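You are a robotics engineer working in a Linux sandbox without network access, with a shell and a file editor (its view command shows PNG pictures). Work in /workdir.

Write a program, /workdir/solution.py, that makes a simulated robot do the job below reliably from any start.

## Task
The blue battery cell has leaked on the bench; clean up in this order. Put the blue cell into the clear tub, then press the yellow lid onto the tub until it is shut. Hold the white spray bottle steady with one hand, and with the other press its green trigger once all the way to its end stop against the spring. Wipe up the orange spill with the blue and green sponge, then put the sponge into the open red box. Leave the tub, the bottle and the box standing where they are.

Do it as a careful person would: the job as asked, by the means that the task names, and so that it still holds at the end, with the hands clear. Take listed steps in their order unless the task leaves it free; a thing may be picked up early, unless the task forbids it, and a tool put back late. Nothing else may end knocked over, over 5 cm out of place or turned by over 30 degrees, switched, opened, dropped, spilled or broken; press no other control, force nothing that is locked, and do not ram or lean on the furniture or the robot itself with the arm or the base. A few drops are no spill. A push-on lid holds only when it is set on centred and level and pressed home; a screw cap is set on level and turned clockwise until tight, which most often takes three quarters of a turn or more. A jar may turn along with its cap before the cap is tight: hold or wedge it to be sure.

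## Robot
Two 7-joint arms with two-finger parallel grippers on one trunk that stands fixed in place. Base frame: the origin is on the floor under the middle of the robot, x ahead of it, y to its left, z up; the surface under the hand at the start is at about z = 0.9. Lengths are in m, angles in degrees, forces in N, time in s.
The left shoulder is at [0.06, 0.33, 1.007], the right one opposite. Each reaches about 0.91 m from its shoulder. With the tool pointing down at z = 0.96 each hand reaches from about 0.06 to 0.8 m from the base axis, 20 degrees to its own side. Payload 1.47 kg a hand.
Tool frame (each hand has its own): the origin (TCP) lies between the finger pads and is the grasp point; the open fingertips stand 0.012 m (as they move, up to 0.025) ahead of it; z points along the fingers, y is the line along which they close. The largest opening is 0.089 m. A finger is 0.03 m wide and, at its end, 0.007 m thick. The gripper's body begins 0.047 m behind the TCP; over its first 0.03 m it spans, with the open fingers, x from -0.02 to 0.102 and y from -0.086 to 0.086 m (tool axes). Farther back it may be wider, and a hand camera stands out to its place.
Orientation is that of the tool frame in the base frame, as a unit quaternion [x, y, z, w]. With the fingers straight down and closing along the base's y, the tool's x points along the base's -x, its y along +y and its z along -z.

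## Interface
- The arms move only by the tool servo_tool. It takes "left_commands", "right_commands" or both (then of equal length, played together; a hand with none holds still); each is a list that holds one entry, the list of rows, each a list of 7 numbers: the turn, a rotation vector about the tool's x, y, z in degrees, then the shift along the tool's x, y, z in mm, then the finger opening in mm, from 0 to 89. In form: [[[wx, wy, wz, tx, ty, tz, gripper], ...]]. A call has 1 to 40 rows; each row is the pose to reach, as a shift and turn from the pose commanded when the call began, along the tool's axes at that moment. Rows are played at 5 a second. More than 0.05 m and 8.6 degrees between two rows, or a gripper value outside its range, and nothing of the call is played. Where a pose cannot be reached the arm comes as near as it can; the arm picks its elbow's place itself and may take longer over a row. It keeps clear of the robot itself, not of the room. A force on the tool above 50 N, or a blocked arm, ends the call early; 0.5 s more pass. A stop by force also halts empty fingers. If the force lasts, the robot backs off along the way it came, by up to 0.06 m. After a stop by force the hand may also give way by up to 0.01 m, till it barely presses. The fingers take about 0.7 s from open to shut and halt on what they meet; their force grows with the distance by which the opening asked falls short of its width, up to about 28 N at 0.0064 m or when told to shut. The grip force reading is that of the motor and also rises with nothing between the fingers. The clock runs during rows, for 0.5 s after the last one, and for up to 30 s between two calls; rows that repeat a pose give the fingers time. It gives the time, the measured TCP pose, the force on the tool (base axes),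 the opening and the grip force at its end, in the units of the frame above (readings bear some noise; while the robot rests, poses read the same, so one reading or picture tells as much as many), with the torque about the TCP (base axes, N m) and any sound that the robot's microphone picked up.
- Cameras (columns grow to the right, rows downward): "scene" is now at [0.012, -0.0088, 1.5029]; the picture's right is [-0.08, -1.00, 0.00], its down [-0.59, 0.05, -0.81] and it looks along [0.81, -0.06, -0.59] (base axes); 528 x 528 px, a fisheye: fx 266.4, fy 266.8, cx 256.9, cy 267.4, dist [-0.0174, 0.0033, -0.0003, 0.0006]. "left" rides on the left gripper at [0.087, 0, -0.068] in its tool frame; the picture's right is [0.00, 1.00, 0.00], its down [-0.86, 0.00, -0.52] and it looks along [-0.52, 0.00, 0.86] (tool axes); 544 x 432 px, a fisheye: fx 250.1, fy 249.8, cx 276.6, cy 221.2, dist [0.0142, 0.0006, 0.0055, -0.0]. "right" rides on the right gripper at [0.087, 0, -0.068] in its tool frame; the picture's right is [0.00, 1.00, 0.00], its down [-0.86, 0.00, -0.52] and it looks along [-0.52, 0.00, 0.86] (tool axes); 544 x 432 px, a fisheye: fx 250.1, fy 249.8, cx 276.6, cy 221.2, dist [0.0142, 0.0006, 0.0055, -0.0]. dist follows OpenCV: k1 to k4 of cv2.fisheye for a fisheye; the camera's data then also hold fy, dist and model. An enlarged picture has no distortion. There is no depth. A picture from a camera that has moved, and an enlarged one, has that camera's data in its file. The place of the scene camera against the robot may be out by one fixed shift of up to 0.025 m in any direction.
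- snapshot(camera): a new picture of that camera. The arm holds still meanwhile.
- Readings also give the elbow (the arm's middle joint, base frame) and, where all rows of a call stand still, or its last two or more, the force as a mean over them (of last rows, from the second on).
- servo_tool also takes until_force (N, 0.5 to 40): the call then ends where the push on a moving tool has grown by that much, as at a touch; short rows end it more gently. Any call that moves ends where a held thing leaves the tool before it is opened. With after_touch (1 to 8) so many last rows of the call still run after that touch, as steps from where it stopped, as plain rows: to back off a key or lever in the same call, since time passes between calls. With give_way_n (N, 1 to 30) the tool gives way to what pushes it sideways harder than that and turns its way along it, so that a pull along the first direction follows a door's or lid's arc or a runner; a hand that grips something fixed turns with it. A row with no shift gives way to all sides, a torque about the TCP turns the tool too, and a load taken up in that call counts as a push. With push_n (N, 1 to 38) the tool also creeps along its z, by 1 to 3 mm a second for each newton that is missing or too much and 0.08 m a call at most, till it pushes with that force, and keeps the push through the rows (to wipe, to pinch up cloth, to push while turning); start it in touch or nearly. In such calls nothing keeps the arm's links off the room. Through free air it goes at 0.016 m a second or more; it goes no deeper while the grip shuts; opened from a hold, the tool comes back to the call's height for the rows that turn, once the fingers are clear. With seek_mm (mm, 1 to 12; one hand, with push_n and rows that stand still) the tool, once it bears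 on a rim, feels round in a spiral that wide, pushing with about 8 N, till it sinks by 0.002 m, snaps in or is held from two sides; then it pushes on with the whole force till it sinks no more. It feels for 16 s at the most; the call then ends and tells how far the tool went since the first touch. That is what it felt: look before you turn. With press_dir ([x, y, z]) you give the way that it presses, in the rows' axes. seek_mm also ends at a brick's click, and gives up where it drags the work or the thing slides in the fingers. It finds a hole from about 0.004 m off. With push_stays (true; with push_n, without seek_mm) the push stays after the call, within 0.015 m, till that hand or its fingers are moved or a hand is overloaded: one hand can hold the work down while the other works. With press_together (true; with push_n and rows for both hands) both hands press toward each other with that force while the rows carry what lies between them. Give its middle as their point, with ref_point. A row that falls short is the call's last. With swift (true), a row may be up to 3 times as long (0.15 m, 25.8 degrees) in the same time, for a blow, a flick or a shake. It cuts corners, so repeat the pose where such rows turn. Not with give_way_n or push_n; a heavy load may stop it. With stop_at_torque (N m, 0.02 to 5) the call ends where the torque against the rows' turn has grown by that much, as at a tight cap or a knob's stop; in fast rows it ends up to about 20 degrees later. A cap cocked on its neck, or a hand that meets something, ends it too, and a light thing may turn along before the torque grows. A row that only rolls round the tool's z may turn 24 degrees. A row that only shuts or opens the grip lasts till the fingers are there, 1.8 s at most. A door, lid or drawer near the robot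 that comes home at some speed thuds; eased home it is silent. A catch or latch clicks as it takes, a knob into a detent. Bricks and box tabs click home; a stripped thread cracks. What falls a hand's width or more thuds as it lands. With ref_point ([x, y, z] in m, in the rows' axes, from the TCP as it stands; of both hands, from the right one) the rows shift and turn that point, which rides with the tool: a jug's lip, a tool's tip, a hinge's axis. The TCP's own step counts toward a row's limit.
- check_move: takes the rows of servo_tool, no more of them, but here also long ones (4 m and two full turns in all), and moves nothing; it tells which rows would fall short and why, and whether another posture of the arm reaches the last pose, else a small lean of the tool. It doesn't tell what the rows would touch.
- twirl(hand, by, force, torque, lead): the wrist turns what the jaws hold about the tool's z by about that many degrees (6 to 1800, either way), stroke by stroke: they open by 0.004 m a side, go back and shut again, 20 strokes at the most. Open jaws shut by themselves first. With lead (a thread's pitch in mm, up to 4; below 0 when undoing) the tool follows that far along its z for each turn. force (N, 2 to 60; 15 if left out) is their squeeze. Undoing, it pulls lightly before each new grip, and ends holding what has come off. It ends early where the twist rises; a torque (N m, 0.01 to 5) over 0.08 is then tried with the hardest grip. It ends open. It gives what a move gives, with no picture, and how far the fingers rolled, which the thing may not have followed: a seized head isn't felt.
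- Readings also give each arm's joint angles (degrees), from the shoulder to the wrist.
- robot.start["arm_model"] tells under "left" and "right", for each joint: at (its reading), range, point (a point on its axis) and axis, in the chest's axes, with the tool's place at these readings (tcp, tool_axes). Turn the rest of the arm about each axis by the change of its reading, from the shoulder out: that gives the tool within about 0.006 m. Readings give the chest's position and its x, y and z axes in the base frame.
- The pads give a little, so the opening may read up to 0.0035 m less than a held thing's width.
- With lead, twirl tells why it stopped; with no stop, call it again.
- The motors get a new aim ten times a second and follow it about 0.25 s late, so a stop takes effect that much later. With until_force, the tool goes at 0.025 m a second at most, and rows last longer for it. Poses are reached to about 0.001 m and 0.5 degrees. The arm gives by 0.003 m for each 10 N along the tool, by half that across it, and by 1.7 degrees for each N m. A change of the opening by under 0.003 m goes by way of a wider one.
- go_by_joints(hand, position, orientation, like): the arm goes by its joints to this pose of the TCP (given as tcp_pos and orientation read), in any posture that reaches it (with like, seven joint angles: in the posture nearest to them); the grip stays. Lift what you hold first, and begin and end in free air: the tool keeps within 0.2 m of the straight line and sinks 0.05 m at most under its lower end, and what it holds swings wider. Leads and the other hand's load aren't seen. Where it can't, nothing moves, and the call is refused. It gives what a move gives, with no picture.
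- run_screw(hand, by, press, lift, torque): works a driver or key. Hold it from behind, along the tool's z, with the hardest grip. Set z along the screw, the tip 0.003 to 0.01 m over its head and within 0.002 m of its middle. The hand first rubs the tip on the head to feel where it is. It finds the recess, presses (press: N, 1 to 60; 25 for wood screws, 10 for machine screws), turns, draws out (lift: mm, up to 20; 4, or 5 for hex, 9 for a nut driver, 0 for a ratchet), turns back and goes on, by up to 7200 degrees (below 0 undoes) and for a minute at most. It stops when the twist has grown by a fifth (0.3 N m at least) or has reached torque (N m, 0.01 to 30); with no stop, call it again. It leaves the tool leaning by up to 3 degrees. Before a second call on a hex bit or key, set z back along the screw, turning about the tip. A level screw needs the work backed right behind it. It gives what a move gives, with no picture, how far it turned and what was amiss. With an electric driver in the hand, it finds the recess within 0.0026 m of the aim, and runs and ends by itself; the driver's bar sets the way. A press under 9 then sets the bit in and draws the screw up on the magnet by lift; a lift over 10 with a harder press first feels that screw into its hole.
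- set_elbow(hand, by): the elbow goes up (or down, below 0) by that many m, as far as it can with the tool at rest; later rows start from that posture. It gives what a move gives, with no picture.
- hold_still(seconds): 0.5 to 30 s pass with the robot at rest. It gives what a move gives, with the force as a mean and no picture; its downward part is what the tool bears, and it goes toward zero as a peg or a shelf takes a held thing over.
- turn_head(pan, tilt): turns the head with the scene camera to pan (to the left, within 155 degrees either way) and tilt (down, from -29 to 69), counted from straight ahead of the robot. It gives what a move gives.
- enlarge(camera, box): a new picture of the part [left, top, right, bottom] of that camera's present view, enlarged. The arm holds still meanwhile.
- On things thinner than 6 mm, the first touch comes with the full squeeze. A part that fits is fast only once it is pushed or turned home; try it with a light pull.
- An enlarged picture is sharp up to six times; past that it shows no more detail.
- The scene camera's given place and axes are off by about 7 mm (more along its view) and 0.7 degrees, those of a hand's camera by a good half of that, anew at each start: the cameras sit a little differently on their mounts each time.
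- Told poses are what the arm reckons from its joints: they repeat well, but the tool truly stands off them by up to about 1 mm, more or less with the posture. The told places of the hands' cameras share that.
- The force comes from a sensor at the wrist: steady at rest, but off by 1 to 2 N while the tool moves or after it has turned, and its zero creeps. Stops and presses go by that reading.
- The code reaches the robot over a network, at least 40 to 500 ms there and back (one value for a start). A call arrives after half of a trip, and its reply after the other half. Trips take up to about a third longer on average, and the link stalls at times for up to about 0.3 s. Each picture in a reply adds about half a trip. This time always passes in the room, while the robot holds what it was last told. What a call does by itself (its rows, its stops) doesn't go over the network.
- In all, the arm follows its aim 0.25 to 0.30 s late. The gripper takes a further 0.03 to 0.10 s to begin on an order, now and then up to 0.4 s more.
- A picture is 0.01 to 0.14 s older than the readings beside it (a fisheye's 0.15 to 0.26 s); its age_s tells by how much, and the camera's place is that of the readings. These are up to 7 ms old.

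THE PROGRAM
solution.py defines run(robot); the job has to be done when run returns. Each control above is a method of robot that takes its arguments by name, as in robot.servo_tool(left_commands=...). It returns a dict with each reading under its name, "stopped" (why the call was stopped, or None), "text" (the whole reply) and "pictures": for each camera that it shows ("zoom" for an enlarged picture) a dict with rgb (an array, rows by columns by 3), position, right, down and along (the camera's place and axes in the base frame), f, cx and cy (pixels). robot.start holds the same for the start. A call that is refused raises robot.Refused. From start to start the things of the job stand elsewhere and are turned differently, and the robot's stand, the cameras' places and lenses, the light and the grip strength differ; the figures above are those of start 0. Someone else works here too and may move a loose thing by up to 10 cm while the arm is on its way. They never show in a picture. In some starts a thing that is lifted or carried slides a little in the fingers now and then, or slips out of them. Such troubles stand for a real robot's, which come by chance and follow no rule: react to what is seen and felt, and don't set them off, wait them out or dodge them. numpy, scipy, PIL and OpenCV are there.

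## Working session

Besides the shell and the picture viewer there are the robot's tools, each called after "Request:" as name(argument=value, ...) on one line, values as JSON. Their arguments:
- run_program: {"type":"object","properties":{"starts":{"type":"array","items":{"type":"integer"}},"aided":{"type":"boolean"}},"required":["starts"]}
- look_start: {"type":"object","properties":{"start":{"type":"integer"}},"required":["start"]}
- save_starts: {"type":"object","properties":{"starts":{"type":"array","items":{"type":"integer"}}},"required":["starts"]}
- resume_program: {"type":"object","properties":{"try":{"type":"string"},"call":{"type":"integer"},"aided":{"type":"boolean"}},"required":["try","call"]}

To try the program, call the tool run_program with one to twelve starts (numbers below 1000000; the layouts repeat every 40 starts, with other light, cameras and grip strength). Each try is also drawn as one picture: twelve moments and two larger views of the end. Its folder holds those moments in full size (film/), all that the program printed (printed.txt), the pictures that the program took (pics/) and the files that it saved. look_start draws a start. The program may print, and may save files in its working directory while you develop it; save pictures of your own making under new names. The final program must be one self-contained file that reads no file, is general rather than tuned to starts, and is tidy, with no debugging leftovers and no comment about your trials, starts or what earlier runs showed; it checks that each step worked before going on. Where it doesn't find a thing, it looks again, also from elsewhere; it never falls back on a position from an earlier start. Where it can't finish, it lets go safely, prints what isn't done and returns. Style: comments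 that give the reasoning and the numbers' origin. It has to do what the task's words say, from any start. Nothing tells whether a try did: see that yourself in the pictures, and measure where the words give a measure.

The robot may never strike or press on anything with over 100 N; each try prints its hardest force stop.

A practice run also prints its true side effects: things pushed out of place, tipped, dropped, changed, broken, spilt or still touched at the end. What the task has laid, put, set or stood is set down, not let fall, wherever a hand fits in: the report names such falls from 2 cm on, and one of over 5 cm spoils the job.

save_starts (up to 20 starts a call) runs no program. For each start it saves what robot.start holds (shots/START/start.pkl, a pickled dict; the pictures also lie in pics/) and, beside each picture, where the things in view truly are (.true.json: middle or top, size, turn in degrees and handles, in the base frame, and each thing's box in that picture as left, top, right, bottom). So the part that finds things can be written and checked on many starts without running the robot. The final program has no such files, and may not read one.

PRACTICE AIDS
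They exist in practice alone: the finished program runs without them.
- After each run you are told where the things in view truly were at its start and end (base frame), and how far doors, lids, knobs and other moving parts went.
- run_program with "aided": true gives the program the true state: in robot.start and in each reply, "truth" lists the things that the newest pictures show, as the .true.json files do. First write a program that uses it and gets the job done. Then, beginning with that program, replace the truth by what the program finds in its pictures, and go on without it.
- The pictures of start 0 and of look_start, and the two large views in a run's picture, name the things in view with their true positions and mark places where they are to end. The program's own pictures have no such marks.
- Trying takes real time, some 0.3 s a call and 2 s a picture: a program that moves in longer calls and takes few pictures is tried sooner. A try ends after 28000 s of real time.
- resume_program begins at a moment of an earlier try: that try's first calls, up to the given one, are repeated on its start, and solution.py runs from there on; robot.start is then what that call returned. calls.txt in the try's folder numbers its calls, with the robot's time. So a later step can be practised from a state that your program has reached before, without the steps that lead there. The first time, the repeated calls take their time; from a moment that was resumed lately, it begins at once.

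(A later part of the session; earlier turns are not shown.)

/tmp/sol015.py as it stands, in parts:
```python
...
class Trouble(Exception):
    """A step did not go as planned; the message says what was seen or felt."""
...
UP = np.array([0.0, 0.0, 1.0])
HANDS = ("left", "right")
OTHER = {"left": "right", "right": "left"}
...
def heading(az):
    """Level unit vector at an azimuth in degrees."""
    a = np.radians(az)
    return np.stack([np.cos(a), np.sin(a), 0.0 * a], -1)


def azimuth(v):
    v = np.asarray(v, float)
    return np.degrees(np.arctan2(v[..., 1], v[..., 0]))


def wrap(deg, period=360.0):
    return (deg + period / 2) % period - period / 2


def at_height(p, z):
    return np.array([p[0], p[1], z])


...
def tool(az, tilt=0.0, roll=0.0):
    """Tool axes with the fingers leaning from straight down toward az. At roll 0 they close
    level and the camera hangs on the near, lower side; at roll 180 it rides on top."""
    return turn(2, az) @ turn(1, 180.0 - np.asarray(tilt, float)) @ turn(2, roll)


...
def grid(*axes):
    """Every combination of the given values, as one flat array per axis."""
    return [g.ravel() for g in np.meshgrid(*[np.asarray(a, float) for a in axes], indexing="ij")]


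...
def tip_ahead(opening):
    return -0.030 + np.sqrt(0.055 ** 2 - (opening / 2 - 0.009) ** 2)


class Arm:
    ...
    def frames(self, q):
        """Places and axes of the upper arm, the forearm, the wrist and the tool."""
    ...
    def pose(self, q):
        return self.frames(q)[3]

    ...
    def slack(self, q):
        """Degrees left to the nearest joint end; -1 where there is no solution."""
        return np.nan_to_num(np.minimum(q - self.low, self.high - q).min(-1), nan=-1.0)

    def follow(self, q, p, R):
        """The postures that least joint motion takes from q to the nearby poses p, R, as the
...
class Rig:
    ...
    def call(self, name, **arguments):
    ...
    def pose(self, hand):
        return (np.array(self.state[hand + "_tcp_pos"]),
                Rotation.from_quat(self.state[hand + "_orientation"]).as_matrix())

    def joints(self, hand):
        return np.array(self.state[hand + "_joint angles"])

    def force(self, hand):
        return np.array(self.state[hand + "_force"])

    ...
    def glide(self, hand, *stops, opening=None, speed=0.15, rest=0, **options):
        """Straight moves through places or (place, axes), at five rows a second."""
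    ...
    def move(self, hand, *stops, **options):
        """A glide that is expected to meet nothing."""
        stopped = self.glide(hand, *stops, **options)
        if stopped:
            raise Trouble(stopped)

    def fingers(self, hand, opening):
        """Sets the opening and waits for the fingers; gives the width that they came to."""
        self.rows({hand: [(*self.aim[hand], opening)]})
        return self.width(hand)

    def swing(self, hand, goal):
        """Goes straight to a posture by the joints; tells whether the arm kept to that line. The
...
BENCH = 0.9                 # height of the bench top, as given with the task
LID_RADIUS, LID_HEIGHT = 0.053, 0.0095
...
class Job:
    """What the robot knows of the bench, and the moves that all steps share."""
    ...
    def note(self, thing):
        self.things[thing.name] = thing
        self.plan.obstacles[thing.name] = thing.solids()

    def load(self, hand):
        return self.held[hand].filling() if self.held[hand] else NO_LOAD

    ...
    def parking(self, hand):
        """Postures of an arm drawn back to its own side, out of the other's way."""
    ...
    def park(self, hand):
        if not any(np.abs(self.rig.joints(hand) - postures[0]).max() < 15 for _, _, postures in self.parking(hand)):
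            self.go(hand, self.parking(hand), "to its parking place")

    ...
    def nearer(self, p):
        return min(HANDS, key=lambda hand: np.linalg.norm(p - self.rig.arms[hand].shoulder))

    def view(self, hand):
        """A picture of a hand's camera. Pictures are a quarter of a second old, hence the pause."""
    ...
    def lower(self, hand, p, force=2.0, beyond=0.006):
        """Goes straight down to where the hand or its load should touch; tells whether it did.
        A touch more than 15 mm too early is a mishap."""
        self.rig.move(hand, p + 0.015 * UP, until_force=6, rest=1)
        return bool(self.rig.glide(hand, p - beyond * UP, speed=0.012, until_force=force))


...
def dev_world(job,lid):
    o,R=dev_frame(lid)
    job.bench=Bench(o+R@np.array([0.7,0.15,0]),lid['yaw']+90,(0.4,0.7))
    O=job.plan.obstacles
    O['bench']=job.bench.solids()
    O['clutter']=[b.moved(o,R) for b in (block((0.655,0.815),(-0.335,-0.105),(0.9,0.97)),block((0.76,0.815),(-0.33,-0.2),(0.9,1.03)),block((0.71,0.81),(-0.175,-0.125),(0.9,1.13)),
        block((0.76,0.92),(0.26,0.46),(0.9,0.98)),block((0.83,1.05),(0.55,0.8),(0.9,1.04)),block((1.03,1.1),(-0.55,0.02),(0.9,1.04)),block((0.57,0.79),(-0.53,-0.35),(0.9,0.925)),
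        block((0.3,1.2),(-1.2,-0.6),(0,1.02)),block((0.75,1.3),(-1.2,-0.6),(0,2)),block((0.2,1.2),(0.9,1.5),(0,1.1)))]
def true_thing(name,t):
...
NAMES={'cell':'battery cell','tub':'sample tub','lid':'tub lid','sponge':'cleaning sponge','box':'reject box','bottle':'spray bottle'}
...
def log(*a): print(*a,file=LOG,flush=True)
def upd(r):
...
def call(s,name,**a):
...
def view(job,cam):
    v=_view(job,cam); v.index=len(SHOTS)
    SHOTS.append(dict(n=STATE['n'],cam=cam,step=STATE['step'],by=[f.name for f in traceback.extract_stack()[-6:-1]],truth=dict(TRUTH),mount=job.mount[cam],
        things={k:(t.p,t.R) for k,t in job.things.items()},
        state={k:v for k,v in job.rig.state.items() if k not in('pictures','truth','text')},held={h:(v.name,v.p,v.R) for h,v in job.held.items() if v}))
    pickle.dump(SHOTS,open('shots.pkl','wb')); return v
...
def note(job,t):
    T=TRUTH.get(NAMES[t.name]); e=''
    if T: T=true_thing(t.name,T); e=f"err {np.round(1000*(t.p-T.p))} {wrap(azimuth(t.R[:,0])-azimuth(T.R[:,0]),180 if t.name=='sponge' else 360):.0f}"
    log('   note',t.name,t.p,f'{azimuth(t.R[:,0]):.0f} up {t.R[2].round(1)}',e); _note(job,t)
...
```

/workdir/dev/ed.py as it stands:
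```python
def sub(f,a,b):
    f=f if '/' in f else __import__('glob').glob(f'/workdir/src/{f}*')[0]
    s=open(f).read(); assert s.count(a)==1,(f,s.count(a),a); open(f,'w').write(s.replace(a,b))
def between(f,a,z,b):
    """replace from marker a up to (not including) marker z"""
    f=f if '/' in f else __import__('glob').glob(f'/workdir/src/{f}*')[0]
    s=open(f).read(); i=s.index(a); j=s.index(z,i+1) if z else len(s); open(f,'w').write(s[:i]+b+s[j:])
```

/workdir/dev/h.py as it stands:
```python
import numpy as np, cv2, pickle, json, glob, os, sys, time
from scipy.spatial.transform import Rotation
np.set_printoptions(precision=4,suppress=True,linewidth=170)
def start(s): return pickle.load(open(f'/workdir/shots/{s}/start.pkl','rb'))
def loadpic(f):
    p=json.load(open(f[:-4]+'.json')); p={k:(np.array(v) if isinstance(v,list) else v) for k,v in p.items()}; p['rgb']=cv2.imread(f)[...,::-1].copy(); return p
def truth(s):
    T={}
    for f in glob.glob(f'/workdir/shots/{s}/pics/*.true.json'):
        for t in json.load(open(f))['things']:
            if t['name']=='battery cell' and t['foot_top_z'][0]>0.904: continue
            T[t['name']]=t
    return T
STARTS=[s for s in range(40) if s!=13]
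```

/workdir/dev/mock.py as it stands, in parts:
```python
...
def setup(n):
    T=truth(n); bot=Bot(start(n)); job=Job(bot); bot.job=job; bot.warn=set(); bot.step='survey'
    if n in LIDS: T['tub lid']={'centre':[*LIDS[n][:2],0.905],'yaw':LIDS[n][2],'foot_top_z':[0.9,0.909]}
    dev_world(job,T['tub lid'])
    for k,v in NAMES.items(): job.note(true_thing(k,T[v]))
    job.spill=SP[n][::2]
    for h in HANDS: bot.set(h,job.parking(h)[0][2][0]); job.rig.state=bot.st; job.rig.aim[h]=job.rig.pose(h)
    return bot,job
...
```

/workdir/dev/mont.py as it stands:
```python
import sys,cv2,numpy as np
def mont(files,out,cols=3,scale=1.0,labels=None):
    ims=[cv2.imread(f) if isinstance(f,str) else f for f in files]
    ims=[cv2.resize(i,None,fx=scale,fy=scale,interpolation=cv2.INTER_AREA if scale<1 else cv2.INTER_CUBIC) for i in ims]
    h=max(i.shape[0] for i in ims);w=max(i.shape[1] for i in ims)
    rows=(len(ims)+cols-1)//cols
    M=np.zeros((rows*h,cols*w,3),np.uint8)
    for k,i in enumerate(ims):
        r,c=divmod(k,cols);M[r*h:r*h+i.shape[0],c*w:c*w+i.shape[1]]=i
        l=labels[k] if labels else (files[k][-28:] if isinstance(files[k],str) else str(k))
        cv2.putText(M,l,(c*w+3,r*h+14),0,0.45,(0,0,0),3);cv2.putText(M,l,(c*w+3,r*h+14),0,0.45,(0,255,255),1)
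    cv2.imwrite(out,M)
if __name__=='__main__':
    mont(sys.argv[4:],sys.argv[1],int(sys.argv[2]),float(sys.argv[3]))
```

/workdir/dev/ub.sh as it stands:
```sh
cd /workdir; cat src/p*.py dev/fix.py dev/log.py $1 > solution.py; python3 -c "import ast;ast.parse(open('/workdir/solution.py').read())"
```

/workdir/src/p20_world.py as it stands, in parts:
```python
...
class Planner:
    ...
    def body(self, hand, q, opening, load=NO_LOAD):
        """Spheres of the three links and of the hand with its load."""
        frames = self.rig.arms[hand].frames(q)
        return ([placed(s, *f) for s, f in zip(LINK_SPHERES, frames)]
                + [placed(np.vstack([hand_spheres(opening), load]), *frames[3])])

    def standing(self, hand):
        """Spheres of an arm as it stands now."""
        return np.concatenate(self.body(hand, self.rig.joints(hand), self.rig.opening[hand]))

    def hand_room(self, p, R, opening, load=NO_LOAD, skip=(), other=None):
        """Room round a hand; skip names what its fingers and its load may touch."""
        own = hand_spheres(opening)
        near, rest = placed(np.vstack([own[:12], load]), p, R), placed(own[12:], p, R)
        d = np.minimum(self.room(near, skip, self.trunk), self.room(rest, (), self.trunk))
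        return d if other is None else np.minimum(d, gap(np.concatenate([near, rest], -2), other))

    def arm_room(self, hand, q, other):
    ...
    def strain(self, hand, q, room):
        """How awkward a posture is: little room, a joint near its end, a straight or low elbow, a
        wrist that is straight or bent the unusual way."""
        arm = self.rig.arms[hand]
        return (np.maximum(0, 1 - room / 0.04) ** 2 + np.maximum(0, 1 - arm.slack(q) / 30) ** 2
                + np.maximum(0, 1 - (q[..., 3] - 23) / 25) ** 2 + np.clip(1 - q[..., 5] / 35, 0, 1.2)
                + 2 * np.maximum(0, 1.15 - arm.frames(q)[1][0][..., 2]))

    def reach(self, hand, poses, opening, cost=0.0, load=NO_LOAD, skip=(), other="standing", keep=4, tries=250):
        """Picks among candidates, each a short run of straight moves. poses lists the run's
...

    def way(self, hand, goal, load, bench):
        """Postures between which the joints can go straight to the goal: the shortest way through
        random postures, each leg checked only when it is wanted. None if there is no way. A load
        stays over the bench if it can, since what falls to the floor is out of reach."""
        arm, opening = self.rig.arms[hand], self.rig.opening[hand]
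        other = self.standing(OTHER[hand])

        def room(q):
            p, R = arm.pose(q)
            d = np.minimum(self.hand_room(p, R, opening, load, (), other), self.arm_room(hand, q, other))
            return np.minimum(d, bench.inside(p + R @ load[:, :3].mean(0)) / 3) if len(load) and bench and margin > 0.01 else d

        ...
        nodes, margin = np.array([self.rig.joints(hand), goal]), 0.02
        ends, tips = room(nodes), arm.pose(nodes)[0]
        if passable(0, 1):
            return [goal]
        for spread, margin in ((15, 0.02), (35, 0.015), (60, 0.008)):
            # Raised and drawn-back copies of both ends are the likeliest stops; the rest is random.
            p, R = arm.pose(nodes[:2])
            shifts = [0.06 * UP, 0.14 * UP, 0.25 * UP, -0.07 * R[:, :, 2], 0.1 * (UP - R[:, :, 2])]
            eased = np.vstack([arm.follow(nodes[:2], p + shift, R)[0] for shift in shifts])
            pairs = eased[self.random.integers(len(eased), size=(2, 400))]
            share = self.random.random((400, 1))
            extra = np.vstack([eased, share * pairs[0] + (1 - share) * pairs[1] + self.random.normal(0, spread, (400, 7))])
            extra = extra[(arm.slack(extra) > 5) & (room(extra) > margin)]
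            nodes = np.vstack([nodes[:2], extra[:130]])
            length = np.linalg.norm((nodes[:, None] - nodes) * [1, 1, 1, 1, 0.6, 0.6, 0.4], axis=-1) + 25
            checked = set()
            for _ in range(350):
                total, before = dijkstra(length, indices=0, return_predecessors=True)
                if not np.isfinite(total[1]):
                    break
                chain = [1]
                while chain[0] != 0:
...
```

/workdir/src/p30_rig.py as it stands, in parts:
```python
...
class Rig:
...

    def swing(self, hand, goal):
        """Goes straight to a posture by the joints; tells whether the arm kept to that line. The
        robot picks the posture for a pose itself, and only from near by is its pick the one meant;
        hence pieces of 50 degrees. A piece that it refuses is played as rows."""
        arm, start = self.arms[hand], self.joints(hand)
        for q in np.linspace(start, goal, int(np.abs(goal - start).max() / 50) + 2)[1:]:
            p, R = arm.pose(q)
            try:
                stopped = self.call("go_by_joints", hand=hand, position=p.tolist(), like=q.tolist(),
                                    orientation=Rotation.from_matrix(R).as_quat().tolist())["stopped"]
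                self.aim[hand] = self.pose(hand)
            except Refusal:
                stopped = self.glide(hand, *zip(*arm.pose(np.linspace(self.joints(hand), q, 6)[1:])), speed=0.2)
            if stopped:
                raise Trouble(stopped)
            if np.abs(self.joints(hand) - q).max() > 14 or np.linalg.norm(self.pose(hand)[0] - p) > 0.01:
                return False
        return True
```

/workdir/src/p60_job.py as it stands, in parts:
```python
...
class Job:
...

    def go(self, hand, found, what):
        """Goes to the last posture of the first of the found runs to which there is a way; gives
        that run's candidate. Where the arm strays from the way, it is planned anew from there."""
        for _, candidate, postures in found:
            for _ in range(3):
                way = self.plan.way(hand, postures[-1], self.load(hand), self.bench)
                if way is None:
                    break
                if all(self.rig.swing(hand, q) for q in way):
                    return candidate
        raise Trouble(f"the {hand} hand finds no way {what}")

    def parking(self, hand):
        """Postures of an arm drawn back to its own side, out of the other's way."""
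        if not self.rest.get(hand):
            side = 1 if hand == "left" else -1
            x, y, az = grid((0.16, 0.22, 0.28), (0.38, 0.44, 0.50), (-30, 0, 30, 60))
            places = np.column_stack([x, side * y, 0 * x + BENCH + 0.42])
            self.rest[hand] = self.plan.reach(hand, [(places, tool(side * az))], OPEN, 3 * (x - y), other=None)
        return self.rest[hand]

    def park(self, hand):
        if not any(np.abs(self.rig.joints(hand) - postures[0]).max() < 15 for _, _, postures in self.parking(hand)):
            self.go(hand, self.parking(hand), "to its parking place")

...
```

```bash
cd /workdir/dev; python3 - <<'E'
from ed import *
between('p30','    def swing(self, hand, goal):',None,'''    def settle(self, hand, q):
        """Takes up a nearby posture that leaves the tool where it is, if the robot will."""
        p, R = self.arms[hand].pose(q)
        try:
            stopped = self.call("go_by_joints", hand=hand, position=p.tolist(), like=q.tolist(),
                                orientation=Rotation.from_matrix(R).as_quat().tolist())["stopped"]
        except Refusal:
            return
        self.aim[hand] = self.pose(hand)
        if stopped:
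            raise Trouble(stopped)
''')
sub('p20','''    def hand_room(self, p, R, opening''','''    def apart(self, hand, a, b):
        """How far any part of an arm stands in one posture from its place in another."""
        spheres = np.concatenate(self.body(hand, np.array([a, b]), 0.0), -2)
        return np.linalg.norm(spheres[0] - spheres[1], axis=-1).max()

    def hand_room(self, p, R, opening''')
sub('p20','''+ 2 * np.maximum(0, 1.15 - arm.frames(q)[1][0][..., 2]))''','''+ 6 * np.maximum(0, 1.18 - arm.frames(q)[1][0][..., 2]))''')
sub('p20','''    def way(self, hand, goal, load, bench):
        """Postures between which the joints can go straight to the goal: the shortest way through
        random postures, each leg''','''    def way(self, hand, goal, load, bench, hubs):
        """Postures between which the joints can go straight to the goal: the shortest way through
        the hubs and random postures, each leg''')
sub('p20','''only when it is wanted. None if there is no way. A load
        stays over''','''only when it is wanted. None if there is no
        way. A load stays over''')
sub('p20','''            eased = np.vstack([arm.follow(nodes[:2], p + shift, R)[0] for shift in shifts])
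''','''            eased = np.vstack([arm.follow(nodes[:2], p + shift, R)[0] for shift in shifts] + hubs)
''')
sub('p20','''            extra = extra[(arm.slack(extra) > 5) & (room(extra) > margin)]
''','''            extra = extra[(arm.slack(extra) > 5) & (room(extra) > margin) & (arm.frames(extra)[1][0][:, 2] > 1.1)]
''')
between('p60','    def go(self, hand, found, what):','    def parking(','''    def swing(self, hand, goal):
        """Goes to a posture on the joints' straight line; tells whether the arm kept to it. The tool
        goes by rows, since over a distance go_by_joints may pick quite another posture. Rows let
        the elbow drift, so it is put right on the spot before it is 5 cm off or short of room."""
        rig, plan, arm = self.rig, self.plan, self.rig.arms[hand]
        line = np.linspace(rig.joints(hand), goal, int(np.abs(goal - rig.joints(hand)).max() / 5) + 2)[1:]
        other = plan.standing(OTHER[hand])
        while len(line):
            q, count = rig.joints(hand), 0
            for meant in line:
                q = arm.follow(q, *arm.pose(meant))[0]
                room, wanted = plan.arm_room(hand, np.array([q, meant]), other)
                if count and (plan.apart(hand, q, meant) > 0.05 or room < min(wanted, 0.02) - 0.005 or arm.slack(q) < 3):
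                    break
                count += 1
            rig.move(hand, *zip(*arm.pose(line[:count])), speed=0.24)
            meant, line = line[count - 1], line[count:]
            if plan.apart(hand, rig.joints(hand), meant) > 0.02:
                rig.settle(hand, meant)
            if plan.apart(hand, rig.joints(hand), meant) > 0.06 or np.linalg.norm(rig.pose(hand)[0] - arm.pose(meant)[0]) > 0.01:
                return False
        return True

    def go(self, hand, found, what):
        """Goes to the last posture of the first of the found runs to which there is a way; gives
        that run's candidate. Where the arm strays from the way, it is planned anew from there."""
        for _, candidate, postures in found:
            for _ in range(3):
                way = self.plan.way(hand, postures[-1], self.load(hand), self.bench, [run[0] for *_, run in self.parking(hand)])
                if way is None:
                    break
                if all(self.swing(hand, q) for q in way):
                    return candidate
        raise Trouble(f"the {hand} hand finds no way {what}")

''')
sub('p60','''np.abs(self.rig.joints(hand) - postures[0]).max() < 15 for''','''self.plan.apart(hand, self.rig.joints(hand), postures[0]) < 0.06 for''')
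E
grep -n "def way" -A5 ../src/p20_world.py
cat > g3.py <<'E'
def tips(point):
    az, lean, roll = grid(np.arange(0, 360, 20), (0, 20, 35, 50), (0, 180))
    R = tool(az, lean, roll)
    corner = -0.015 * np.sign(R[:, 2, 0].round(6))[:, None] * R[:, :, 0]
    return point - tip_ahead(0.0) * R[:, :, 2] - corner, R, lean
def run(robot):
    job=Job(robot); STATE['job']=job; rig=job.rig; upd(robot.start)
    def see(h): job.view(h); 
    for h in HANDS: job.park(h)
    rig.call('turn_head',pan=0,tilt=45); rig.call('snapshot',camera='scene')
    dev_world(job,TRUTH['tub lid'])
    for k,v in NAMES.items(): job.note(true_thing(k,TRUTH[v]))
    for name,top in (('lid',LID_HEIGHT),('sponge',0.032)):
        hand=job.nearer(job.things[name].p); job.park(OTHER[hand]); rig.fingers(hand,0.0)
        for k,(N,L) in enumerate(((3,0),(6,0),(4,35),(4,50),(8,50),(2,20))):
            t=job.things[name]; shift=(0.07 if name=='lid' else 0.05)*heading(100 if name=='lid' else 180)*(-1)**k
            p,R,lean=tips(at_height(t.p,BENCH+top))
            try: i=job.go(hand,job.plan.reach(hand,[(p,R),(p+shift,R),(p+shift+0.04*UP,R),(p+0.04*UP,R)],0.0,np.where(lean==L,0,np.inf),skip=(name,'bench')),'x')
            except Trouble as e: print(name,k,e); continue
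            p,R=p[i],R[i]; rig.move(hand,(p+0.04*UP,R)); job.lower(hand,p,1.5)
            z=rig.pose(hand)[0]
            st=rig.glide(hand,rig.aim[hand][0],rest=3,push_n=N,press_dir=(-R[2]).tolist()); rig.aim[hand]=rig.pose(hand); f0=rig.force(hand)
            st=rig.glide(hand,rig.aim[hand][0]+shift,speed=0.05,push_n=N,press_dir=(-R[2]).tolist()); f=rig.force(hand); e=rig.pose(hand)[0]; txt=rig.state['text']
            rig.aim[hand]=rig.pose(hand)
            rig.move(hand,p+shift+0.04*UP); miss=rig.pose(hand)[0]-(p+shift+0.04*UP); rig.call('snapshot',camera='scene')
            n=true_thing(name,TRUTH[NAMES[name]]); job.note(n)
            print(name,N,L,'dz %.1f %.1f'%(1000*(z-p)[2],1000*(e-p)[2]),f0,f,'slip',np.round(1000*(n.p-t.p-shift)[:2]),'aim miss',np.round(1000*miss),st or '')
    log(txt)
E
cd ..; sh dev/ub.sh dev/g3.py
```

```text
208:    def way(self, hand, goal, load, bench, hubs):
209-        """Postures between which the joints can go straight to the goal: the shortest way through
210-        the hubs and random postures, each leg checked only when it is wanted. None if there is no
211-        way. A load stays over the bench if it can, since what falls to the floor is out of reach."""
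212-        arm, opening = self.rig.arms[hand], self.rig.opening[hand]
213-        other = self.standing(OTHER[hand])
```

Request:
run_program(starts=[1,9], aided=true)

```text
start 1: the program ran to its end; ended at 193 s after 119 calls; force stops 0; side effects: none; picture: runs/017_start1/film.png
truly, at the start (base frame, m): battery cell middle [0.43, 0.075, 0.932], turned 102.0 degrees; sample tub middle [0.614, 0.265, 0.941], turned -109.0 degrees; spray bottle middle [0.485, -0.258, 1.035], turned -28.0 degrees; spray bottle trigger middle [0.452, -0.241, 1.125], turned to -0.0 degrees (shut 0.0, open 20.0); cleaning sponge middle [0.555, -0.15, 0.916]; reject box middle [0.793, 0.108, 0.93], turned 81.0 degrees; tub lid middle [0.42, 0.3, 0.905], turned -90.0 degrees
truly, at the end (base frame, m): battery cell middle [0.43, 0.075, 0.932], turned 102.0 degrees; sample tub middle [0.614, 0.265, 0.941], turned -109.0 degrees; spray bottle middle [0.484, -0.257, 1.035], turned -27.0 degrees; spray bottle trigger middle [0.452, -0.241, 1.125], turned to -0.0 degrees (shut 0.0, open 20.0); cleaning sponge middle [0.551, -0.15, 0.916]; reject box middle [0.793, 0.108, 0.93], turned 81.0 degrees; mode dial middle [0.71, -0.235, 0.962], turned to -0.0 degrees (shut -55.0, open 55.0); cell analyser middle [0.735, -0.22, 0.961], turned -90.0 degrees; start button middle [0.7, -0.303, 0.955], slid to -0.0 (shut 0.0, open 0.004); contact arm middle [0.776, -0.15, 1.075], turned to 108.0 degrees (shut 0.0, open 108.0); analyser power switch middle [0.752, -0.303, 0.956], turned to 9.0 degrees (shut 9.0, open -9.0); bench scale middle [0.68, -0.44, 0.909], turned -90.0 degrees; reject box lid middle [0.724, 0.118, 1.015], turned to 105.0 degrees (shut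 0.0, open 105.0); cell analyser cord middle [0.929, -0.293, 0.906]
truly, parts that move: spray bottle trigger turns from 0 (shut) to 20 (open) degrees: -0 at the start, -0 to -0 on the way, -0 at the end; reject box lid turns from 0 (shut) to 105 (open) degrees: 105 at the start, 105 to 105 on the way, 105 at the end; upper bench drawer slides from 0 (shut) to 290 (open) mm: 0 at the start, 0 to 0 on the way, 0 at the end; lower bench drawer slides from 0 (shut) to 290 (open) mm: 0 at the start, 0 to 0 on the way, 0 at the end; contact arm turns from 0 (shut) to 108 (open) degrees: 108 at the start, 108 to 108 on the way, 108 at the end; mode dial turns from -55 (shut) to 55 (open) degrees: -0 at the start, -0 to -0 on the way, -0 at the end; start button slides from 0 (shut) to 4 (open) mm: -0 at the start, -0 to -0 on the way, -0 at the end; analyser power switch turns from 9 (shut) to -9 (open) degrees: 9 at the start, 9 to 9 on the way, 9 at the end
lid 3 0 dz -0.2 0.1 [-0.8  0.3  2.7] [ 0.  -1.   3.2] slip [ 10. -40.] aim miss [-0. -1. -1.] 
lid 6 0 dz 0.0 -0.1 [0.4 0.4 5.4] [-0.8  1.9  5.9] slip [-2. 17.] aim miss [-0.  0. -1.] 
lid 4 35 dz 0.0 -0.1 [-1.4  0.2  5.2] [ 0.9 -0.9  3.4] slip [  3. -13.] aim miss [ 0. -1. -1.] 
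lid 4 50 dz 0.3 -0.1 [-1.1  0.4  5.1] [-0.5  0.7  4. ] slip [-3. 15.] aim miss [-0. -0. -0.] 
lid 8 50 dz 0.0 -0.3 [0.2 0.2 7.7] [ 0.5 -1.8  8.8] slip [ 1. -6.] aim miss [-1.  1. -3.] 
lid 2 20 dz 0.1 -0.1 [-0.4 -0.1  2.5] [-0.6  0.3  3.1] slip [-6. 34.] aim miss [-0. -0. -1.] 
sponge 3 0 dz -1.0 -2.2 [-0.2  0.   2.5] [ 1.6 -0.1  2.5] slip [-0. -0.] aim miss [-0. -0. -1.] 
sponge 6 0 dz -0.4 -5.3 [-0.2 -0.3  4. ] [-2.7 -0.2  4.8] slip [-3.  0.] aim miss [ 0. -1. -2.] 
sponge 4 35 dz -3.6 -7.5 [0.  0.  2.7] [1.7 0.1 3.2] slip [ 1. -0.] aim miss [-1. -1. -1.] 
sponge 4 50 dz -2.6 -6.5 [ 0.2 -0.3  2. ] [-1.7  0.   2.6] slip [-1.  1.] aim miss [-0. -1. -0.] 
sponge 8 50 dz -3.5 -12.0 [-0.1  0.4  3.9] [3.1 0.  5.6] slip [ 1. -1.] aim miss [-1.  1. -3.] 
sponge 2 20 dz -2.1 -3.8 [0.2 0.2 1.6] [-1.1  0.1  1.9] slip [-2.  0.] aim miss [-0. -1.  0.]

start 9: the program ran to its end; ended at 167 s after 110 calls; force stops 0; side effects: none; picture: runs/017_start9/film.png
truly, at the start (base frame, m): battery cell middle [0.548, 0.186, 0.932], turned -174.0 degrees; sample tub middle [0.665, 0.376, 0.941], turned 125.0 degrees; spray bottle middle [0.521, -0.428, 1.035], turned -14.0 degrees; spray bottle trigger middle [0.486, -0.419, 1.125], turned to -0.0 degrees (shut 0.0, open 20.0); cleaning sponge middle [0.468, -0.184, 0.916]; reject box middle [0.693, 0.072, 0.93], turned -170.0 degrees; tub lid middle [0.47, 0.25, 0.905], turned -90.0 degrees
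truly, at the end (base frame, m): battery cell middle [0.548, 0.186, 0.932], turned -174.0 degrees; sample tub middle [0.665, 0.376, 0.941], turned 125.0 degrees; spray bottle middle [0.521, -0.428, 1.035], turned -14.0 degrees; cleaning sponge middle [0.465, -0.187, 0.916]; reject box middle [0.693, 0.072, 0.93], turned -170.0 degrees; reject box lid middle [0.706, 0.003, 1.015], turned to 105.0 degrees (shut 0.0, open 105.0); mode dial middle [0.76, -0.285, 0.962], turned to -0.0 degrees (shut -55.0, open 55.0); start button middle [0.75, -0.353, 0.955], slid to -0.0 (shut 0.0, open 0.004); cell analyser middle [0.785, -0.27, 0.961], turned -90.0 degrees; sprung contact pin middle [0.815, -0.2, 1.075], slid to -0.0 (shut 0.0, open 0.003); contact arm middle [0.826, -0.2, 1.075], turned to 108.0 degrees (shut 0.0, open 108.0); analyser power switch middle [0.802, -0.353, 0.956], turned to 9.0 degrees (shut 9.0, open -9.0); bench scale middle [0.73, -0.49, 0.909], turned -90.0 degrees
truly, parts that move: spray bottle trigger turns from 0 (shut) to 20 (open) degrees: -0 at the start, -0 to -0 on the way, -0 at the end; reject box lid turns from 0 (shut) to 105 (open) degrees: 105 at the start, 105 to 105 on the way, 105 at the end; upper bench drawer slides from 0 (shut) to 290 (open) mm: 0 at the start, 0 to 0 on the way, 0 at the end; lower bench drawer slides from 0 (shut) to 290 (open) mm: 0 at the start, 0 to 0 on the way, 0 at the end; mode dial turns from -55 (shut) to 55 (open) degrees: -0 at the start, -0 to -0 on the way, -0 at the end; start button slides from 0 (shut) to 4 (open) mm: -0 at the start, -0 to -0 on the way, -0 at the end; contact arm turns from 0 (shut) to 108 (open) degrees: 108 at the start, 108 to 108 on the way, 108 at the end; analyser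 power switch turns from 9 (shut) to -9 (open) degrees: 9 at the start, 9 to 9 on the way, 9 at the end
lid 3 0 dz -0.2 -0.3 [-0.6  0.4  3.9] [ 0.1 -1.6  3.4] slip [  9. -32.] aim miss [-1. -0. -1.] 
lid 6 0 dz -0.1 -0.2 [-0.3  0.3  5.4] [-0.6  1.6  4.8] slip [-1. 15.] aim miss [-1.  0. -2.] 
lid 4 35 dz -0.1 -0.3 [-1.6  0.1  4.7] [ 0.  -0.9  3.8] slip [ 0. -4.] aim miss [ 1. -0. -1.] 
lid 4 50 dz 0.0 -0.2 [-1.3 -0.3  5.1] [-2.   1.8  4.7] slip [-0. 12.] aim miss [0. 1. 0.] 
lid 8 50 dz -0.1 -0.3 [-2.6  0.1  7.8] [ 0.1 -1.5  6.3] slip [ 0. -3.] aim miss [-0.  2. -3.] 
lid 2 20 dz -0.2 -0.2 [-1.1  0.2  2.9] [0.1 0.2 0.4] slip [-4. 37.] aim miss [0. 0. 0.] 
sponge 3 0 dz -1.4 -2.7 [-0.5  0.1  2.3] [1.3 0.  2.9] slip [ 1. -1.] aim miss [-1.  0. -1.] 
sponge 6 0 dz -1.4 -6.3 [-0.4 -0.4  3.7] [-3.2  0.1  5. ] slip [-3.  0.] aim miss [ 0. -1. -2.] 
sponge 4 35 dz -3.9 -7.3 [-0.2 -0.1  2. ] [1.6 0.  2.5] slip [ 2. -0.] aim miss [-0. -0. -1.] 
sponge 4 50 dz -3.1 -7.6 [-0.5  0.1  2.4] [-1.8  0.2  2.6] slip [-3. -1.] aim miss [ 0.  1. -0.] 
sponge 8 50 dz -3.7 -11.8 [0.1 0.3 3.6] [2.7 0.2 5.2] slip [ 2. -1.] aim miss [-1. -1. -3.] 
sponge 2 20 dz -3.6 -4.8 [ 0.3 -0.2  1.6] [-0.8  0.   1.5] slip [-2.  0.] aim miss [-0.  0. -1.]
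```

```bash
cd /workdir
grep -n -B7 -A3 "moved spray bottle \[" runs/017_start1/log.txt | cut -c1-150; grep -c go_by runs/017*/log.txt; cd dev; cat > u8.py <<'E'
from mock import *
np.set_printoptions(precision=3,suppress=True,linewidth=200)
for n in STARTS:
    T=truth(n); b=true_thing('bottle',T['spray bottle'])
    d={h:np.linalg.norm(b.p+0.22*UP-np.array([0.06,0.33*s,1.007])) for h,s in (('left',1),('right',-1))}
    h=max(d,key=d.get); sh=np.array([0.06,0.33*(1 if h=='left' else -1),1.007])
    if d[h]>0.84: print(n,b.p[:2],h,'%.3f'%d[h],'trigger faces %.0f from that shoulder'%wrap(azimuth(b.R[:,0])-azimuth(sh-b.p)))
bot,job=setup(1); a=job.rig.arms['left']; print(a.upper,a.fore,a.wrist,np.linalg.norm(a.upper)+np.linalg.norm(a.fore),np.linalg.norm(a.wrist))
E
python3 u8.py
```

```text
runs/017_start1/log.txt:11
runs/017_start9/log.txt:6
0 [0.82  0.266] right 0.972 trigger faces -137 from that shoulder
3 [ 0.607 -0.341] left 0.873 trigger faces 49 from that shoulder
4 [ 0.544 -0.421] left 0.900 trigger faces 130 from that shoulder
6 [ 0.222 -0.628] left 0.978 trigger faces -162 from that shoulder
7 [0.659 0.3  ] right 0.877 trigger faces 14 from that shoulder
9 [ 0.525 -0.429] left 0.898 trigger faces 44 from that shoulder
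15 [ 0.585 -0.38 ] left 0.891 trigger faces -47 from that shoulder
21 [0.729 0.191] right 0.855 trigger faces 140 from that shoulder
25 [ 0.338 -0.461] left 0.846 trigger faces -7 from that shoulder
36 [ 0.388 -0.491] left 0.891 trigger faces 147 from that shoulder
38 [ 0.551 -0.363] left 0.857 trigger faces -111 from that shoulder
[0.052 0.    0.293] [-0.077 -0.     0.343] [-0.076  0.     0.247] 0.6488315531527431 0.25820805362917415
```

```bash
cd /workdir/dev; ls ../shots/0/pics ../shots/0 | head -12; python3 mont.py m.png 3 0.85 $(for n in 0 6 8 21 28 31; do ls ../shots/$n/pics/*scene.png; done)
```

```text
../shots/0:
pics
start.pkl

../shots/0/pics:
000_left.json
000_left.png
000_left.true.json
000_right.json
000_right.png
000_right.true.json
000_scene.json
```

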